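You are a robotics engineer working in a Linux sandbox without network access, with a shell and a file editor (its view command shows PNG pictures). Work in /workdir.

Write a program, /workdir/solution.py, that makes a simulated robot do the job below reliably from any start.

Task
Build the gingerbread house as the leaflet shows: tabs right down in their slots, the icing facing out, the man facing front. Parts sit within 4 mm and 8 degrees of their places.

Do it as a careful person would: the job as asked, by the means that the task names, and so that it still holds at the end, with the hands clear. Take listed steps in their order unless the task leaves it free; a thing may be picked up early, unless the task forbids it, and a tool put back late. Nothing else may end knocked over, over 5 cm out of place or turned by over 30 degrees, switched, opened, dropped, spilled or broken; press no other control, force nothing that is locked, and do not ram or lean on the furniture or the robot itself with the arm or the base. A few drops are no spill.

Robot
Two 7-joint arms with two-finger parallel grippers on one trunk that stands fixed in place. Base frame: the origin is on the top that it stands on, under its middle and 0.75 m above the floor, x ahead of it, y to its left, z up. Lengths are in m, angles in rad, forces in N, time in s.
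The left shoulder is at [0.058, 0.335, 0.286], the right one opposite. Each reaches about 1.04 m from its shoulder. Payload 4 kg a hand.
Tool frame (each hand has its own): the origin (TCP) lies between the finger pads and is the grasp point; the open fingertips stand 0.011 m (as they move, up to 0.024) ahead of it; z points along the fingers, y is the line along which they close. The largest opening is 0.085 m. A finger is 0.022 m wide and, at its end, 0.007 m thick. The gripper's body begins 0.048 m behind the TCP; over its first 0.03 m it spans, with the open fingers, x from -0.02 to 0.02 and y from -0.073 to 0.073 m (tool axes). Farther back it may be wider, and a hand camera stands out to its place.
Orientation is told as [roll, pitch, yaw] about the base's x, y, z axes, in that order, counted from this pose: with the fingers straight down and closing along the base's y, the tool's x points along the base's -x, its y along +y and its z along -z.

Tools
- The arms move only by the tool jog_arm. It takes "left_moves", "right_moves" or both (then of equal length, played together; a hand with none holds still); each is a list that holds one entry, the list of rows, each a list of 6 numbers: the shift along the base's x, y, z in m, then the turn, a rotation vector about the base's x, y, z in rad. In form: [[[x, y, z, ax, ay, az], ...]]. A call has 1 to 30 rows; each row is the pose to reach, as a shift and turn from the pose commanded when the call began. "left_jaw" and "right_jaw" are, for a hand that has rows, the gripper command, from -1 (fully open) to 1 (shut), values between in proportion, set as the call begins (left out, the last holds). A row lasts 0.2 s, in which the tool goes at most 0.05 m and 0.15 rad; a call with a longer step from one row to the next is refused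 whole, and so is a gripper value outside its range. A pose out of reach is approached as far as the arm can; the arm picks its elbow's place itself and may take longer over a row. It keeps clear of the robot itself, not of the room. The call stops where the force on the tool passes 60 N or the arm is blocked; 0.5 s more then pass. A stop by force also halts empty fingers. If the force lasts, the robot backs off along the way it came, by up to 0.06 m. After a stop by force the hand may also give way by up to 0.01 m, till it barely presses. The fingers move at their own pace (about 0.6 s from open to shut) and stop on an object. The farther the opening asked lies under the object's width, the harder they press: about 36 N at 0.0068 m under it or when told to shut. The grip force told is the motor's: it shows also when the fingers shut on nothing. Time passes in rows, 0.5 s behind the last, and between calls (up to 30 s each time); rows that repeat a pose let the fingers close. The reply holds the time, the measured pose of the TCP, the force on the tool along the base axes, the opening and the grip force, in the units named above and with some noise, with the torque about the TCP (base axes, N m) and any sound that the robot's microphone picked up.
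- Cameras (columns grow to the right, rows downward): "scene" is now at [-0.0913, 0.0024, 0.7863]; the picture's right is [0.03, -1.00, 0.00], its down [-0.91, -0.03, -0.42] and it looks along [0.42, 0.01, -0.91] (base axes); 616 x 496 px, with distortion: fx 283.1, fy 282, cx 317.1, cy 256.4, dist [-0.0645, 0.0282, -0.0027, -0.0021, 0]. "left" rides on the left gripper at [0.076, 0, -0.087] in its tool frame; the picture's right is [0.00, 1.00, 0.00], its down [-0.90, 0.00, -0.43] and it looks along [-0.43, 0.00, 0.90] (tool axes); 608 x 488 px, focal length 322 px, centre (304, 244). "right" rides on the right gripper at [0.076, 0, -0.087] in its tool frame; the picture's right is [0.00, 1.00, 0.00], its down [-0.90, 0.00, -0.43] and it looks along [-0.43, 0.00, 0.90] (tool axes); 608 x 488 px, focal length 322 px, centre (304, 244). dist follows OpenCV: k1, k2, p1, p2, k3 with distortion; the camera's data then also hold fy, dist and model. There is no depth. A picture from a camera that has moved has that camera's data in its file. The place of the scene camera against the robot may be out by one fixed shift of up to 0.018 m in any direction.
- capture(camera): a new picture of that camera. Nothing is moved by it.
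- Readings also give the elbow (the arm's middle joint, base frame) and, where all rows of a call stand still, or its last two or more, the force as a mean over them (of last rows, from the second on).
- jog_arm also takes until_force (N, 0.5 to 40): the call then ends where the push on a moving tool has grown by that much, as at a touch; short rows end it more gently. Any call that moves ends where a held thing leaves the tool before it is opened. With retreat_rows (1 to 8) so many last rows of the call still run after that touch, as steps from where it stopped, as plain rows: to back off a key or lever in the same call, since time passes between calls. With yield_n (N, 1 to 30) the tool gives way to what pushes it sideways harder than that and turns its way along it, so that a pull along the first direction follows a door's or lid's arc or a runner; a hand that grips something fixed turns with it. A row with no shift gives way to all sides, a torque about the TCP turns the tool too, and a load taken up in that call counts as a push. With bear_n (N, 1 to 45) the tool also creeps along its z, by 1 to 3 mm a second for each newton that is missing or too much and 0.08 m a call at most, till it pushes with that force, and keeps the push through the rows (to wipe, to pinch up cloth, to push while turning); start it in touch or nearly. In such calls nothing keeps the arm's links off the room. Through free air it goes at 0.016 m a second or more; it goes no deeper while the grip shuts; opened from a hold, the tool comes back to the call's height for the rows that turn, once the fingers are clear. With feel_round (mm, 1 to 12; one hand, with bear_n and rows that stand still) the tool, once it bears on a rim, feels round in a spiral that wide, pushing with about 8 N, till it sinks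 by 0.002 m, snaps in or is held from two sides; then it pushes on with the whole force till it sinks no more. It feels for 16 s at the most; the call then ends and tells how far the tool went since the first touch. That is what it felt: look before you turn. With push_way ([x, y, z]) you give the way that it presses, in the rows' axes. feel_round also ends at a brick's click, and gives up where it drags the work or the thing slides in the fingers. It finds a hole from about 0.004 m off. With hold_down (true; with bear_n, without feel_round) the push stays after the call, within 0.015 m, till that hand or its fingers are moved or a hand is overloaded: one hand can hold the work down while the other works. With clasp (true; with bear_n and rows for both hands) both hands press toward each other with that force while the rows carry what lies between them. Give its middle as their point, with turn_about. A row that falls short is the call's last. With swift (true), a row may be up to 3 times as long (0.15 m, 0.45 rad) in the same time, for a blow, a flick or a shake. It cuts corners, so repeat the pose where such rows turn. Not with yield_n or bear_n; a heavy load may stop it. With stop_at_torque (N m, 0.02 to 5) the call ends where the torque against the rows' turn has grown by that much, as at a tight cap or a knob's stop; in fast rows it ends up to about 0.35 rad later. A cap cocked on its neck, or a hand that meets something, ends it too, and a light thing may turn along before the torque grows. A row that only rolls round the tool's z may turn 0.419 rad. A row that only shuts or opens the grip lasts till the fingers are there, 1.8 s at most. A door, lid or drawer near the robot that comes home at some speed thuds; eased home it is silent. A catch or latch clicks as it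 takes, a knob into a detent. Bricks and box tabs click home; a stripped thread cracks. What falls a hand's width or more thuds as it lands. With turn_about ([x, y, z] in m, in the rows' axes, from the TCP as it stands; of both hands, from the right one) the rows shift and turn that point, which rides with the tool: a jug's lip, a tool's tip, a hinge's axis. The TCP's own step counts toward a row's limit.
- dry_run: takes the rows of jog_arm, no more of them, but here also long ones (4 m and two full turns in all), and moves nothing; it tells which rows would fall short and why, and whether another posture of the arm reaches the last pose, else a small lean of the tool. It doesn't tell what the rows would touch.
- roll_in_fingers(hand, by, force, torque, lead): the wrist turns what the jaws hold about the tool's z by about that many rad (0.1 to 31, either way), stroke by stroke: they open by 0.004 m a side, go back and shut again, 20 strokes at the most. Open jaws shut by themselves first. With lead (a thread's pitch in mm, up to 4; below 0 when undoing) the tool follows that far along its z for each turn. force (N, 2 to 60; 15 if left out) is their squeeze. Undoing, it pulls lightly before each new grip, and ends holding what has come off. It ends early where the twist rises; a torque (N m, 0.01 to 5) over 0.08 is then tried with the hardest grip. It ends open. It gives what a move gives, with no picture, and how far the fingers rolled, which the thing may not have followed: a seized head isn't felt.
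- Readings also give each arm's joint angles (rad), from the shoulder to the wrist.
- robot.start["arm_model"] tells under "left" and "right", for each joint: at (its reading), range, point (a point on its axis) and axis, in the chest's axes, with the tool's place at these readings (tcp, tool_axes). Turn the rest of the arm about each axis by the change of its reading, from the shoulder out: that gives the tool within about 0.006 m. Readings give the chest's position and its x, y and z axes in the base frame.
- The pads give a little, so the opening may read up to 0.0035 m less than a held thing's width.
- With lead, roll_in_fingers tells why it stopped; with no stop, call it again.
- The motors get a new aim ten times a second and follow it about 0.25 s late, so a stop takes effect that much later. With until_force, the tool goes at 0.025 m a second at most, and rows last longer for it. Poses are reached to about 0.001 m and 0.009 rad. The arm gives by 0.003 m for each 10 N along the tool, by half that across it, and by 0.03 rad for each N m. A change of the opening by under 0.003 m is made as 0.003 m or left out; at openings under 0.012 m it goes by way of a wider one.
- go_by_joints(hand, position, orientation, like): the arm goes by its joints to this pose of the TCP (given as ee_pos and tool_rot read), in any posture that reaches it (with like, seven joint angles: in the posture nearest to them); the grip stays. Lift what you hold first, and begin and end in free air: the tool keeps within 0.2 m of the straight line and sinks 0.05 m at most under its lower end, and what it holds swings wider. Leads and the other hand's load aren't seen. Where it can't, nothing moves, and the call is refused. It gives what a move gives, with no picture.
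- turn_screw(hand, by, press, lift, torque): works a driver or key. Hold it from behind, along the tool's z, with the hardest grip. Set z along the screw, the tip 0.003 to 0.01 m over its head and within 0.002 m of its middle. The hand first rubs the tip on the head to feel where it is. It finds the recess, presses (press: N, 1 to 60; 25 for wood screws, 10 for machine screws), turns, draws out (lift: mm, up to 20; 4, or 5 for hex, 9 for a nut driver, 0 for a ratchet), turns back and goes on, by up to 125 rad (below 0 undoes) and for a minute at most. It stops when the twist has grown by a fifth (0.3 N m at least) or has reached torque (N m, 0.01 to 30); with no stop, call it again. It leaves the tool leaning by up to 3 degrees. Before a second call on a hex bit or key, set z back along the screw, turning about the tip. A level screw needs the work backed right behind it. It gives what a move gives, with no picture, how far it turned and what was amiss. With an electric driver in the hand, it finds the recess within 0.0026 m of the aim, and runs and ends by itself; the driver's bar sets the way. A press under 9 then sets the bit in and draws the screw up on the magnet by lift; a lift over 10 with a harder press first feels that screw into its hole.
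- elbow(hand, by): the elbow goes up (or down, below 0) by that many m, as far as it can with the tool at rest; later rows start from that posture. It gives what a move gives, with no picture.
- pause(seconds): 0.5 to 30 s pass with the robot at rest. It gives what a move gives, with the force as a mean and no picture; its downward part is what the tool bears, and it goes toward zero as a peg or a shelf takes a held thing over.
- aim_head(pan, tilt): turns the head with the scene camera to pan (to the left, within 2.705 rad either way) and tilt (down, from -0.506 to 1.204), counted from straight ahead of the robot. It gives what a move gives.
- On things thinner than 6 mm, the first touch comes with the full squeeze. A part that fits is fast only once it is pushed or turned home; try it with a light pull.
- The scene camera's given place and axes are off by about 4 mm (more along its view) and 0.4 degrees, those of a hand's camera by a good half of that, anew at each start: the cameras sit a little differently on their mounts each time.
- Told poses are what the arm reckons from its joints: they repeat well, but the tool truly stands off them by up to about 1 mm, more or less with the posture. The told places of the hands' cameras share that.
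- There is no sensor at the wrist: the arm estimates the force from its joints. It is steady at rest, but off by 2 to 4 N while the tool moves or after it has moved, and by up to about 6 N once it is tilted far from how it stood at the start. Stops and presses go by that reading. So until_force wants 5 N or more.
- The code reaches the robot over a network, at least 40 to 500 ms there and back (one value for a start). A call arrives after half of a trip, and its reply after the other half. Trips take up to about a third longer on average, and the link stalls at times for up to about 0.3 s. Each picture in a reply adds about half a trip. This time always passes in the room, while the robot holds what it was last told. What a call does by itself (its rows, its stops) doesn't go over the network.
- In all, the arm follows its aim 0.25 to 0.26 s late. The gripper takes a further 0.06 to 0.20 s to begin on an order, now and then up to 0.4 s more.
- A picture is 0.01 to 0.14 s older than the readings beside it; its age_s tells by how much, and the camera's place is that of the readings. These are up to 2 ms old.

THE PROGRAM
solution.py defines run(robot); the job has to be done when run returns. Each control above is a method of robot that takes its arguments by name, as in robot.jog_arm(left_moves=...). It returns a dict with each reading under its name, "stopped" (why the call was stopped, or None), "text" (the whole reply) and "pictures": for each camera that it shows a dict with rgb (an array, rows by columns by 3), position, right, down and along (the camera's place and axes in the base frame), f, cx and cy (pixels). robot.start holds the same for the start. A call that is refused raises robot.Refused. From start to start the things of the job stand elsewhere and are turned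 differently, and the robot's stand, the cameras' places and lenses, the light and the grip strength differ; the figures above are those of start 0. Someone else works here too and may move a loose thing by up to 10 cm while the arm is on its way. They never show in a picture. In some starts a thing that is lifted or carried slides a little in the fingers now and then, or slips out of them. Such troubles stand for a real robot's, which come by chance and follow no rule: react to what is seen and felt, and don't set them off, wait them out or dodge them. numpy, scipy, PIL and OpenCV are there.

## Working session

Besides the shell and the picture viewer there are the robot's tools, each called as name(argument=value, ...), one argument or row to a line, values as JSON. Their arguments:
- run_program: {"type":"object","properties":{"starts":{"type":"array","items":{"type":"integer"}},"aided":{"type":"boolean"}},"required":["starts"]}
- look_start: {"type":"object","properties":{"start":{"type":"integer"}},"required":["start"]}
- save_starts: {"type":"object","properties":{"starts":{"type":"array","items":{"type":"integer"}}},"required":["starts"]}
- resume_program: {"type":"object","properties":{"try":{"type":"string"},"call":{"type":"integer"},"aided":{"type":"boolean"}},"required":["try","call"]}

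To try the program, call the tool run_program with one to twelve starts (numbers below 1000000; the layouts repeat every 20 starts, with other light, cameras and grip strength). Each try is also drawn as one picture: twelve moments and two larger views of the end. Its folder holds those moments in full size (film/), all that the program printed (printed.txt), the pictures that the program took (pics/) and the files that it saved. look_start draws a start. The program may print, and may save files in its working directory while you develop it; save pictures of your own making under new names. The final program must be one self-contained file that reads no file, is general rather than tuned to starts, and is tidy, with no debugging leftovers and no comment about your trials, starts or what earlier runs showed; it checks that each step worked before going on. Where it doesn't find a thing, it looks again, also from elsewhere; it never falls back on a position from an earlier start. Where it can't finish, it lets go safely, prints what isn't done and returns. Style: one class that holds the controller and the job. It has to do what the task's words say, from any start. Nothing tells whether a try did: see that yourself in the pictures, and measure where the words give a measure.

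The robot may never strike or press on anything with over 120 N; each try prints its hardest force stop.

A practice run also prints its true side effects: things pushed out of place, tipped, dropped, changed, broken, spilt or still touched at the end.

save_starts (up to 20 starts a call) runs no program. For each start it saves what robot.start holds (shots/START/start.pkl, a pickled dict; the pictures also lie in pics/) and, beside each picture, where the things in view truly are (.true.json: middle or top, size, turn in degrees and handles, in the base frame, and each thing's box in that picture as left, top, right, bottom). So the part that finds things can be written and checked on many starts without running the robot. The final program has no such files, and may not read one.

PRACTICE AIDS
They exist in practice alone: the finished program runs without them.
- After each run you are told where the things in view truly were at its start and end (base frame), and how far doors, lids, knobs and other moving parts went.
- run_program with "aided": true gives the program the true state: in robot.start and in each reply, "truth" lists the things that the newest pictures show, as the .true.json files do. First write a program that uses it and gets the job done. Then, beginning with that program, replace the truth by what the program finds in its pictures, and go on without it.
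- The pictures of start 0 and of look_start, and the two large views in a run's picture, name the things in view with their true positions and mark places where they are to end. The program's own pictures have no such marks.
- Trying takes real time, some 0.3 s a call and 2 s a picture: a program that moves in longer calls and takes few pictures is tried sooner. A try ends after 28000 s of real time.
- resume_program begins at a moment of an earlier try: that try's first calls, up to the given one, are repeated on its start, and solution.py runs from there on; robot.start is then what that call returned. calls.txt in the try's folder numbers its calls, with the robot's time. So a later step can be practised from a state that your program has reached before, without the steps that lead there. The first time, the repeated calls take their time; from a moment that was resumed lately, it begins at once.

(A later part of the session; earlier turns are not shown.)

```bash
cd /workdir; wc -l src/*.py; cat src/a_vision.py
```

```text
  549 src/a_vision.py
  892 src/b_job.py
  108 src/z_debug.py
 1549 total
"""Builds the gingerbread house: the left arm sets the parts, the right hand's camera watches.

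Every part is known by its outline and its icing. It is found by matching that drawing against
colour maps of the pictures, and then measured by fitting the drawing's edges to them.
"""
from itertools import product
from types import SimpleNamespace as Record

import cv2
import numpy as np
from scipy.spatial import cKDTree
from scipy.spatial.transform import Rotation

MM = 1e-3
DEG = np.pi / 180
X, Y, Z = np.eye(3)
GINGER, PALE, GREEN, YELLOW, RED, CREASE = range(6)


# ---------------------------------------------------------------- poses (4 x 4 matrices)

def pose(shift=(0, 0, 0), turn=(0, 0, 0)):
    out = np.eye(4)
    out[:3, :3] = Rotation.from_rotvec(turn).as_matrix()
    out[:3, 3] = shift
    return out


def turned(axis, degrees):
    return pose(turn=axis * degrees * DEG)


def about(point, turn):
    return pose(point) @ turn @ pose(-point)


def inverse(frame):
    return np.linalg.inv(frame)


def apply(frame, points):
    return np.asarray(points) @ frame[:3, :3].T + frame[:3, 3]


def rotvec(frame):
    return Rotation.from_matrix(frame[:3, :3]).as_rotvec()


def unit(vectors):
    return vectors / np.maximum(np.linalg.norm(vectors, axis=-1, keepdims=True), 1e-12)


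def lattice(shifts, turns):
    """All poses made of one of the shifts and one of the turns."""
    out = np.tile(np.array(turns), (len(shifts), 1, 1, 1))
    out[:, :, :3, 3] += np.asarray(shifts)[:, None]
    return out.reshape(-1, 4, 4)


def grid(*axes):
    return np.stack(np.meshgrid(*axes, indexing="ij"), -1).reshape(-1, len(axes))


def span(reach, step):
    return np.arange(-round(reach / step), round(reach / step) + 1) * step


# ---------------------------------------------------------------- drawings of the parts
# A part's frame: x to the right and z up as seen from its iced side, which faces -y.
# The origin is the middle of its lower end. Drawings are in mm.

def arc(x, z, radius, first=0, last=360, pieces=16):
    angles = np.linspace(first, last, pieces + 1) * DEG
    return [(x + radius * np.cos(a), z + radius * np.sin(a)) for a in angles]


def oblong(x, z, width, height):
    corners = [(-1, -1), (1, -1), (1, 1), (-1, 1), (-1, -1)]
    return [(x + a * width / 2, z + b * height / 2) for a, b in corners]


def mirrored(half):
    return list(half) + [(-x, z) for x, z in reversed(half) if x] + [half[0]]


def trace(line, y, step):
    """Points along a line of the drawing, clear of its corners, with tangents and normals."""
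    points, tangents = [], []
    line = np.array([(x, y, z) for x, z in line], float)
    for a, b in zip(line, line[1:]):
        length = np.linalg.norm(b - a)
        inner = max(length - 2, 0)
        count = int(inner / step) + 1
        places = (length - inner) / 2 + inner * (np.arange(count) + 0.5) / count
        points.append(a + np.outer(places / length, b - a))
        tangents.append(np.tile((b - a) / length, (count, 1)))
    tangents = np.vstack(tangents)
    return np.vstack(points) * MM, tangents, np.cross(tangents, -Y)


def table(*columns):
    count = len(columns[0])
    return np.hstack([np.broadcast_to(c, (count, 3 if np.ndim(c) else 1)) for c in columns])


def mark(points, tangents, face, ink, radius=0.0):
    """Edge rows: point, tangent (ink to its left), shown face, hidden face, slant, radius, ink."""
    return table(points, tangents, face, -face, 0.25 if face.any() else -1, radius * MM, ink)


def rim(points, tangents, one, other, ink):
    """Edge rows of a ridge between two faces; it is an outline where just one of them shows."""
    side = np.sign((np.cross(tangents, one) * other).sum(-1, keepdims=True))
    return np.vstack([table(points, tangents * side, one, other, 0, 0, ink),
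                      table(points, -tangents * side, other, one, 0, 0, ink)])


def distance_map(outline):
    """Signed distance to an outline, on a half millimetre grid that starts at the given corner."""
    corner = np.min(outline, 0) - 40
    size = ((np.max(outline, 0) + 40 - corner) * 2).astype(int)
    inside = np.zeros(size[::-1], np.uint8)
    cv2.fillPoly(inside, [np.round((outline - corner) * 32).astype(np.int32)], 1, shift=4)
    distance = cv2.distanceTransform(1 - inside, cv2.DIST_L2, 5)
    distance -= cv2.distanceTransform(inside, cv2.DIST_L2, 5)
    return corner * MM, distance * MM / 2


def plate(outline, icing=(), sweets=(), slots=(), thickness=8.0, ink=GINGER, piping=PALE,
          step=2.0, inset=2.0):
    """A flat part. Its probes are rows of: a point on an ink, one beside it, the face, the ink."""
    half, outline = thickness / 2, np.array(outline, float)
    edges, probes = [], []
    for side in (-1, 1):
        points, tangents, normals = trace(outline, side * half, step)
        edges.append(rim(points, tangents, side * Y, normals, ink))
    sides = np.cross(unit(np.insert(np.diff(outline, axis=0), 1, 0, axis=1)), -Y)
    for (x, z), before, after in zip(outline, np.roll(sides, 1, 0), sides):
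        if np.cross(before, after)[1] < -0.3:
            edges.append(rim(np.array([(x, y, z) for y in (-2, 0, 2)]) * MM, Y, before, after, ink))
    points, _, normals = trace(outline, 0, 3 * step)
    probes.append(table(points - inset * MM * normals, points + (4 + inset) * MM * normals, 0 * Y, ink))
    for line in icing:
        points, tangents, _ = trace(line, -half - 0.3, 1.5 * step)
        edges += [mark(points, side * tangents, -Y, piping, 1.4) for side in (-1, 1)]
        points, _, normals = trace(line, -half - 0.5, 4 * step)
        probes += [table(points, points + side * 5 * MM * normals, -Y, piping) for side in (-1, 1)]
    for x, z, radius, proud, colour in sweets:
        points, tangents, normals = trace(arc(x, z, radius, pieces=12), -half - proud / 2, step)
        edges.append(mark(points, tangents, -Y, colour))
        points, normals = points[::2], normals[::2] * MM
        probes.append(table(points - 0.7 * radius * normals, points + 4 * normals, -Y, colour))
    for line in slots:
        edges.append(mark(*trace(line[::-1], -half, step / 2)[:2], -Y, ink))
    corner, distance = distance_map(outline)
    low, high = (np.insert(f(outline, 0), 1, y) * MM for f, y in ((np.min, -half), (np.max, half)))
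    return Record(edges=np.vstack(edges), probes=np.vstack(probes), ink=ink, outline=outline * MM,
                  corner=corner, distance=distance, low=low, high=high, middle=(low + high) / 2)


def iced_on_both_faces(shape):
    half_turn = (-1, -1, 1)
    edges, probes = (rows[rows[:, -1] != shape.ink] for rows in (shape.edges, shape.probes))
    shape.edges = np.vstack([shape.edges, edges * (half_turn * 4 + (1, 1, 1))])
    shape.probes = np.vstack([shape.probes, probes * (half_turn * 3 + (1,))])
    return shape


def lollipop():
    shape = plate(arc(0, 59.8, 14, pieces=20), thickness=10, ink=YELLOW)
    around = np.array([(x, 0, z) for x, z in arc(0, 0, 1, pieces=60)])
    band = [rim(((a + b) * 7 + grid((0,), span(3.5, 0.7), (59.8,))) * MM, Y, a, b, YELLOW)
            for a, b in zip(around, around[1:])]
    points, tangents, normals = trace([(0, 1), (0, 45)], 0, 1.5)
    rod = [mark(points, side * tangents, 0 * Y, PALE, 2.4) for side in (-1, 1)]
    beside = [table(points, points + side * 6 * MM * normals, 0 * Y, PALE)[::6] for side in (-1, 1)]
    shape.edges = np.vstack([shape.edges[shape.edges[:, 4] == 0]] + band + rod)
    shape.probes = np.vstack([shape.probes] + beside)
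    shape.low[2] = 0
    return shape


def candy_stick():
    shape = plate(oblong(0, 8, 140, 16), thickness=16, ink=RED)
    points, tangents, _ = trace([(-70, 8), (70, 8)], 0, 1.0)
    edges = [mark(points[::step], side * tangents[::step], 0 * Y, ink, 8)
             for side in (-1, 1) for ink, step in ((RED, 2), (PALE, 6))]
    around = np.array([(0, y, z) for y, z in arc(0, 0, 1, pieces=48)[1:]])
    for side in (-1, 1):
        stripes_end, cap = ((around * 8 + (side * x, 0, 8)) * MM for x in (68.5, 70))
        edges.append(table(stripes_end, side * np.cross(around, X), around, 0 * Y, 0.3, 0, RED))
        edges.append(rim(cap, np.cross(around, X), around, side * X, PALE))
    core = grid(np.linspace(-68, 68, 35), (-3, 3), (11,))
    probes = [table(core * MM, core * (1, 5, 1) * MM, 0 * Y, RED)]
    for side, inset in product((-1, 1), range(0, 20, 2)):
        ring = around[inset // 2 % 6::6]
        on, beyond = ((ring * 7.5 + (side * x, 0, 8)) * MM for x in (68 - inset, 70 + inset))
        probes.append(table(on, beyond, ring, RED))
    shape.edges, shape.probes = np.vstack(edges), np.vstack(probes)
    return shape


def kit():
    gable = mirrored([(29.6, 0), (29.6, 9.6), (54.5, 9.6), (54.5, 39.5), (73.3, 55), (68.5, 60.5),
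                      (61.7, 54.7), (13, 112.7), (13, 126.5), (8.7, 126.5), (8.7, 115)])
    trim = [(48, 13), (48, 61.5), (0, 110), (-48, 61.5), (-48, 13)]
    doorway = [(16, 12)] + arc(0, 39, 16, 0, 180, 8) + [(-16, 12)]
    scallops = [arc(x, z, 12, 180, 360, 5)[:5 if x == 60 else 6]
                for x in range(-60, 61, 24) for z in (23, 45, 67)]
    tiles = [(-60, 67, GREEN), (-12, 67, RED), (36, 67, YELLOW),
             (-36, 45, YELLOW), (12, 45, GREEN), (60, 45, RED),
             (-60, 23, RED), (-12, 23, YELLOW), (36, 23, GREEN)]
    fir = mirrored([(8.7, 0), (8.7, 9.6), (11.3, 9.6), (11.3, 18.3), (25.3, 18.3), (13, 40.5),
                    (19.5, 40.5), (7.5, 60.5), (12.5, 60.5), (0, 84)])
    garland = [(-19, 21.2), (19, 21.2), (-10, 33.2), (12, 42.4), (-6.5, 52.7), (5.5, 63.4), (0, 73.2)]
    slots = [oblong(0, v, 60.8, 8.8) for v in (-28, 72)]
    slots += [oblong(u, 22, 8.8, 50.8) for u in (-51, 51)]
    slots += [oblong(u, v, 18.8, 8.8) for u, v in ((-92, -68), (92, -68), (-36, -78))]
    slots += [arc(u, 30, 2.7, pieces=40) for u in (-103, 103)]
    border = [[(-105, v), (105, v)] for v in (-95, 95)] + [[(u, -80), (u, 80)] for u in (-120, 120)]
    return {
        "ground": plate(mirrored([(115, -100), (125, -90), (125, 90), (115, 100)]), border,
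                        [(u, v, 7, 2, PALE) for u, v in ((12, -46), (16, -63), (12, -80))],
                        slots, thickness=12, step=4.0, inset=13),
        "door gable": plate(gable, [trim, doorway], [(0, 78.5, 7.3, 3, RED)]),
        "window gable": plate(gable, [trim, arc(0, 53.5, 18.7), [(-17, 53.5), (17, 53.5)],
< truncated lines 256-304 >
... * y1), (z0, z1))
             for x, y0, y1, z0, z1 in finger for side in (-1, 1)]
    boxes += [((-20, 20), (-72, 72), (-85, -48)), ((-40, 40), (-43, 43), (-200, -70)),
              ((-58, -38), (-18, 18), (-125, -78)), ((40, 102), (-20, 20), (-125, -72)),
              ((40, 90), (-48, 48), (-175, -148)), ((-48, 48), (-48, 48), (-340, -200))]
    return [grid(*[np.linspace(a, b, 2 + int(abs(b - a) / 9)) for a, b in box]) * MM
            for box in boxes]


# ---------------------------------------------------------------- pictures

def ramp(values, none, full):
    return np.clip((values - none) / (full - none), 0, 1)


def ink_maps(rgb):
    """How much each pixel looks like each of the kit's colours."""
    r, g, b = cv2.GaussianBlur(rgb.astype(np.float32), (0, 0), 0.6).transpose(2, 0, 1) + 3
    green, blue = g / r, b / r
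    red = ramp(green, 0.62, 0.45) * ramp(green - blue, 0.14, 0.07) * ramp(r, 50, 80)
    return np.stack([ramp(green, 0.66, 0.53) * ramp(r, 20, 35) * (1 - red),
                     ramp(blue, 0.42, 0.65) * ramp(np.minimum(r, g), 60, 95),
                     ramp(green, 1.0, 1.35) * ramp(g, 30, 45),
                     ramp(green - blue, 0.46, 0.58) * ramp(green, 0.58, 0.68) * ramp(green, 1.2, 1.05) * ramp(r, 60, 90),
                     red])


def make_view(picture, hand=None, tools=None, openings=None, mount=np.eye(4)):
    """A picture made ready for measuring, with the hands in it masked out."""
    rgb, f = picture["rgb"], picture["f"]
    lens = np.array([[f, 0, picture["cx"] - 0.5], [0, f, picture["cy"] - 0.5], [0, 0, 1]])
    if "dist" in picture:
        true_lens = lens.copy()
        true_lens[1, 1] = picture.get("fy", f)
        rgb = cv2.undistort(rgb, true_lens, np.array(picture["dist"]), None, lens)
    if hand:
        camera = tools[hand] @ mount @ MOUNT
    else:
        camera = pose(picture["position"])
        camera[:3, :3] = np.array([picture[axis] for axis in ("right", "down", "along")]).T
    clear = np.zeros(rgb.shape[:2], np.uint8)
    clear[3:-32 if hand else -3, 3:-3] = 1
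    for owner, tool in (tools or {}).items():
        for box in hand_boxes(openings[owner])[:8 if owner == hand else None]:
            points = apply(inverse(camera) @ tool, box)
            points = points[points[:, 2] > 0.01]
            if len(points):
                hull = cv2.convexHull(project(lens, points).astype(np.int32))
                cv2.fillConvexPoly(clear, hull, 0)
    return Record(hand=hand, tool=tools[hand] if hand else None, camera=camera, lens=lens,
                  light=(rgb.astype(np.float32) / 255) ** 2.2, inks=ink_maps(rgb),
                  clear=cv2.erode(clear, np.ones((5, 5))).astype(bool))


def project(lens, points):
    return points[..., :2] / np.maximum(points[..., 2:], 1e-3) * lens[0, 0] + lens[:2, 2]


def cells(view, pixels):
    rows, columns = view.clear.shape
    pixels = (pixels + 0.5).astype(np.int32)
    return pixels[..., 1].clip(0, rows - 1), pixels[..., 0].clip(0, columns - 1)


def seen_at(view, poses, points):
    """The pixels of a part's points for each of many poses."""
    frames = (inverse(view.camera) @ poses)[:, :3].astype(np.float32)
    placed = frames @ np.c_[points, np.ones(len(points))].T.astype(np.float32)
    return cells(view, project(view.lens.astype(np.float32), placed.transpose(0, 2, 1)))


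def likeness(views, shape, poses, slant=0.3):
    """For each pose, from 0 to 1: how well the part's drawing matches the pictures' colours."""
    on, beside, faces, inks = np.split(shape.probes, [3, 6, 9], axis=1)
    inks = inks[:, 0].astype(int)
    total, count = np.zeros(len(poses)), np.zeros(len(poses))
    for view, first in product(views, range(0, len(poses), 2000)):
        some = poses[first:first + 2000]
        sight = view.camera[:3, 3] - some[:, :3] @ np.r_[shape.middle, 1]
        sight = unit(np.einsum("ni,nij->nj", sight, some[:, :3, :3]))
        inner, outer = seen_at(view, some, on), seen_at(view, some, beside)
        used = view.clear[inner] & view.clear[outer] & (np.abs(sight[:, 1:2]) >= slant)
        shown = sight @ faces.T >= 0
        contrast = view.inks[(inks, *inner)] - view.inks[(inks, *outer)]
        total[first:first + 2000] += (contrast * used * shown).sum(1)
        count[first:first + 2000] += (used * np.where(shown, 1, 0.3)).sum(1)
    return total / (count + 0.3 * len(inks))


def promising(views, shape, poses, share):
    """The poses at which the part's body would mostly lie on its own colour."""
    own = shape.probes[shape.probes[:, 9] == shape.ink, :3]
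    body = own[np.linspace(0, len(own) - 1, 8).astype(int)] * 0.6 + shape.middle * 0.4
    total, count = np.zeros(len(poses)), np.zeros(len(poses))
    for view in views:
        where = seen_at(view, poses, body)
        total += (cv2.dilate(view.inks[shape.ink], np.ones((5, 5)))[where] * view.clear[where]).sum(1)
        count += view.clear[where].sum(1)
    return poses[total > share * np.maximum(count, 6)]


def climb(views, shape, poses, size):
    """Improves each pose's likeness by ever smaller trial moves. Returns poses and scores, best first."""
    dice = np.random.default_rng(0)
    for scale in size * 0.87 ** np.arange(16):
        steps = dice.normal(size=(100, 2, 3)) * scale * [[1], [2 * DEG / MM]]
        steps *= dice.random(steps.shape) < 0.6
        tries = poses[:, None] @ ([np.eye(4)] + [about(shape.middle, pose(*step)) for step in steps])
        scores = likeness(views, shape, tries.reshape(-1, 4, 4), slant=0).reshape(len(poses), -1)
        poses, scores = tries[np.arange(len(poses)), scores.argmax(1)], scores.max(1)
    return poses[np.argsort(-scores)], np.sort(scores)[::-1]


def unexplained(view, things, ink):
    """The view without what the known things account for, and with the creases near an ink."""
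    inks = view.inks.copy()
    shades = (np.log(view.light.sum(2) + 0.02) * 45 + 190).clip(0, 255).astype(np.uint8)
    creases = cv2.Canny(cv2.GaussianBlur(shades, (0, 0), 1), 12, 30) * view.clear
    creases *= cv2.dilate(view.inks[ink], np.ones((5, 5))) > 0.5
    for thing in things:
        covered, drawn = np.zeros((2, *view.clear.shape), np.uint8)
        for y in np.linspace(thing.shape.low[1], thing.shape.high[1], 5):
            points = apply(inverse(view.camera) @ thing.pose, np.insert(thing.shape.outline, 1, y, axis=1))
            cv2.fillPoly(covered, [project(view.lens, points).round().astype(np.int32)], 1)
        covered = cv2.dilate(covered, np.ones((5, 5)))
        inks[GINGER if thing.shape.ink == GINGER else slice(None)] *= 1 - covered
        if covered.any():
            drawn[seen_at(view, thing.pose[None], visible_edges(view, thing, things)[:, :3])] = 1
            undrawn = 1 - cv2.dilate(drawn, np.ones((9, 9)))
            inks[PALE:] *= undrawn
            creases *= undrawn
    nearness = np.exp(-cv2.distanceTransform(255 - creases, cv2.DIST_L2, 3) / 4)
    return Record(**{**vars(view), "inks": np.concatenate([inks, nearness[None]])})


def sketch(shape, count):
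    """A part's drawing cut down to some of its probes, and as many more that look for its creases."""
    dice = np.random.default_rng(0)
    probes, edges = (dice.permutation(rows)[:count] for rows in (shape.probes, shape.edges))
    away = shape.middle + unit(edges[:, :3] - shape.middle) * (np.linalg.norm(shape.high - shape.middle) + 0.015)
    return Record(probes=np.vstack([probes, table(edges[:, :3], away, edges[:, 6:9], CREASE)]), middle=shape.middle)


def blocked(eye, points, thing, margin):
    """Whether the sight lines from the eye to the points pass through a thing."""
    shape, into = thing.shape, inverse(thing.pose)
    points = apply(into, points)
    rays = unit(apply(into, eye) - points) + 1e-9
    ends = np.stack([shape.low - margin - points, shape.high + margin - points]) / rays
    near, far = np.maximum(ends.min(0).max(1), 2 * MM), ends.max(0).min(1)
    out = far > near
    steps = near[out, None] + (far - near)[out, None] * np.linspace(0.02, 0.98, 16)
    marched = points[out, None] + steps[..., None] * rays[out, None]
    out[out] = (distance_to(shape, marched) < margin + 0.2 * MM).any(1)
    return out


def visible_edges(view, thing, things):
    """The edges of a thing that show; the side of a rod that the house shades shows none."""
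    edges, eye = thing.shape.edges, view.camera[:3, 3]
    sight = unit(apply(inverse(thing.pose), eye) - edges[:, :3])
    edges = edges[((sight * edges[:, 6:9]).sum(1) > edges[:, 12])
                  & ((sight * edges[:, 9:12]).sum(1) <= 0)]
    points = apply(thing.pose, edges[:, :3])
    keep = view.clear[cells(view, project(view.lens, apply(inverse(view.camera), points)))]
    exempt = (edges[:, 12] > 0) | (distance_to(thing.shape, edges[:, :3]) < -0.9 * MM)
    keep &= exempt | ~blocked(eye, points, thing, -0.8 * MM)
    flanks = points + 0.06 * unit(np.cross(points - eye, edges[:, 3:6] @ thing.pose[:3, :3].T))
    for other in things:
        if other is not thing and other.pose is not None:
            keep &= ~blocked(eye, points, other, 1.5 * MM)
            if thing.name == "lollipop" and other.name in ("wall", "roof"):
                keep &= (edges[:, 14] != PALE) | ~blocked(flanks, points, other, 15 * MM)
    return edges[keep]


def measure_edges(view, frame, edges, reach):
    """Looks across each edge for its colour step: offsets (pixels), weights, points, normals."""
    points = apply(frame, edges[:, :3])
    outward = unit(np.cross(points, edges[:, 3:6] @ frame[:3, :3].T))
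    points = points + edges[:, 13:14] * outward
    normals = unit(outward[:, :2])
    offsets = span(reach + 2, 0.5)
    line = project(view.lens, points)[:, None] + offsets[:, None] * normals[:, None]
    aside = (normals[:, ::-1] * (1, -1))[:, None]
    left, middle, right = (cv2.remap(view.light, (line + k * aside).astype(np.float32), None,
                                     cv2.INTER_LINEAR) for k in (-1, 0, 1))
    profile = (left + middle + right) / 3
    step = np.linalg.norm(profile[:, 2:] - profile[:, :-2], axis=-1)
    before, peak, after = step[:, 1:-5], step[:, 3:-3], step[:, 5:-1]
    askew = np.linalg.norm(left - right, axis=-1)[:, 4:-4] / 2
    level = np.linalg.norm(profile[:, 4:-4], axis=-1) + 0.02
    ink = view.inks[(edges[:, 14:].astype(int), *cells(view, line))]
    inside, outside = np.maximum(ink[:, :-8], ink[:, 2:-6]), np.minimum(ink[:, 8:], ink[:, 6:-2])
    trust = ramp((peak - 1.5 * askew) / level, 0.06, 0.3) * inside * (1 - 0.6 * outside)
    trust *= (peak >= step[:, 2:-4]) & (peak > step[:, 4:-2])
    merit = trust * np.sqrt(peak) * np.exp(-0.5 * (offsets[4:-4] / reach) ** 2)
    best = np.arange(len(edges)), merit.argmax(1)
    bend = np.minimum(before - 2 * peak + after, -1e-6)[best]
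    found = offsets[4:-4][best[1]] + np.clip((before - after)[best] / (2 * bend), -1, 1)
    return found, trust[best], points, normals


def motion_rows(pulls, points, frame):
    """How edge offsets change as the points shift and turn with a frame given in camera axes."""
    pulls = pulls @ frame[:3, :3]
    return np.c_[pulls, np.cross(apply(inverse(frame), points), pulls)]


def fit(views, things, loose, anchors=(), mounts=None, wobble=(0.5 * MM, 1e-3), reach=6):
    """Moves the loose things, and the cameras a little, till their edges lie on the pictures'.

    loose lists (thing, frame, spread): how far it may shift along and turn about that frame's axes.
    Anchors stay put and steady the cameras; all things may hide each other. With mounts, the way
    the cameras sit on the hands is corrected too. Each of the loose things and anchors gets its
    hits and match: the number of its visible edges that were found, and their share.
    """
    hands = sorted(mounts or ())
    spreads = [spread for _, _, spread in loose] + [np.repeat(wobble, 3)] * len(views)
    spreads = np.ravel(spreads + [np.repeat((3 * MM, 6e-3), 3)] * len(hands))
    state = np.zeros((len(spreads) // 6, 6))
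    starts = [inverse(frame) @ thing.pose for thing, frame, _ in loose]
    seats = [inverse(view.tool) @ view.camera for view in views]
    measured = [thing for thing, _, _ in loose] + list(anchors)
    reaches = [reach, reach, reach * 0.7, reach * 0.5, 2.5, 2, 2, 2]
    for round_, width in enumerate(reaches):
        if round_ in (0, 3):
            edges = [[visible_edges(view, thing, things) for thing in measured] for view in views]
        normal, pull = np.diag(spreads ** -2.0), -state.ravel() / spreads ** 2
        tally = np.zeros((len(measured), 2))
        for (v, view), (t, thing) in product(enumerate(views), enumerate(measured)):
            if len(edges[v][t]) == 0:
                continue
            into = inverse(view.camera)
            found, trust, points, normals = measure_edges(view, into @ thing.pose, edges[v][t], width)
            depth = points[:, 2:]
            pulls = np.c_[normals, -(normals * points[:, :2]).sum(1, keepdims=True) / depth]
            pulls *= view.lens[0, 0] / depth
            rows = np.zeros((len(found), *state.shape))
            rows[:, len(loose) + v] = -motion_rows(pulls, points, inverse(seats[v]))
            if hands:
                rows[:, len(loose) + len(views) + hands.index(view.hand)] = rows[:, len(loose) + v]
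            if t < len(loose):
                rows[:, t] = motion_rows(pulls, points, into @ loose[t][1])
            rows = rows.reshape(len(found), -1)
            weight = trust / (1 + (found / (0.35 * width)) ** 2) ** 2
            normal += rows.T @ (weight[:, None] * rows)
            pull += rows.T @ (weight * found)
            tally[t] += ((trust > 0.15) & (np.abs(found) < 1)).sum(), len(found)
        state += np.linalg.solve(normal, pull).reshape(-1, 6)
        moves = [pose(x[:3], x[3:]) for x in state]
        for (thing, frame, _), move, start in zip(loose, moves, starts):
            thing.pose = frame @ move @ start
        mended = dict(zip(hands, moves[len(loose) + len(views):]))
        for view, move, seat in zip(views, moves[len(loose):], seats):
            view.camera = view.tool @ move @ mended.get(view.hand, np.eye(4)) @ seat
    for thing, (hits, count) in zip(measured, tally):
        thing.hits, thing.match = hits, hits / max(count, 1)
    for hand in hands:
        mounts[hand] = mended[hand] @ mounts[hand]


def sweet_rows(view, shape, seat):
    """How much of each sweet's colour lies in each picture row, where a held part shows."""
    corners = grid(*zip(shape.low - 3 * MM * Y, shape.high))
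    pixels = project(view.lens, apply(inverse(view.camera) @ view.tool @ seat, corners))
    strip = np.zeros(view.clear.shape, np.uint8)
    cv2.fillConvexPoly(strip, cv2.convexHull(pixels.astype(np.int32)), 1)
    return (view.inks[GREEN:] * strip).sum(2)


def row_shift(before, after):
    """By how many picture rows the sweets have moved."""
    shifts = sorted(range(-20, 21), key=abs)
    return max(shifts, key=lambda shift: (np.roll(before, shift, 1) * after).sum())
```

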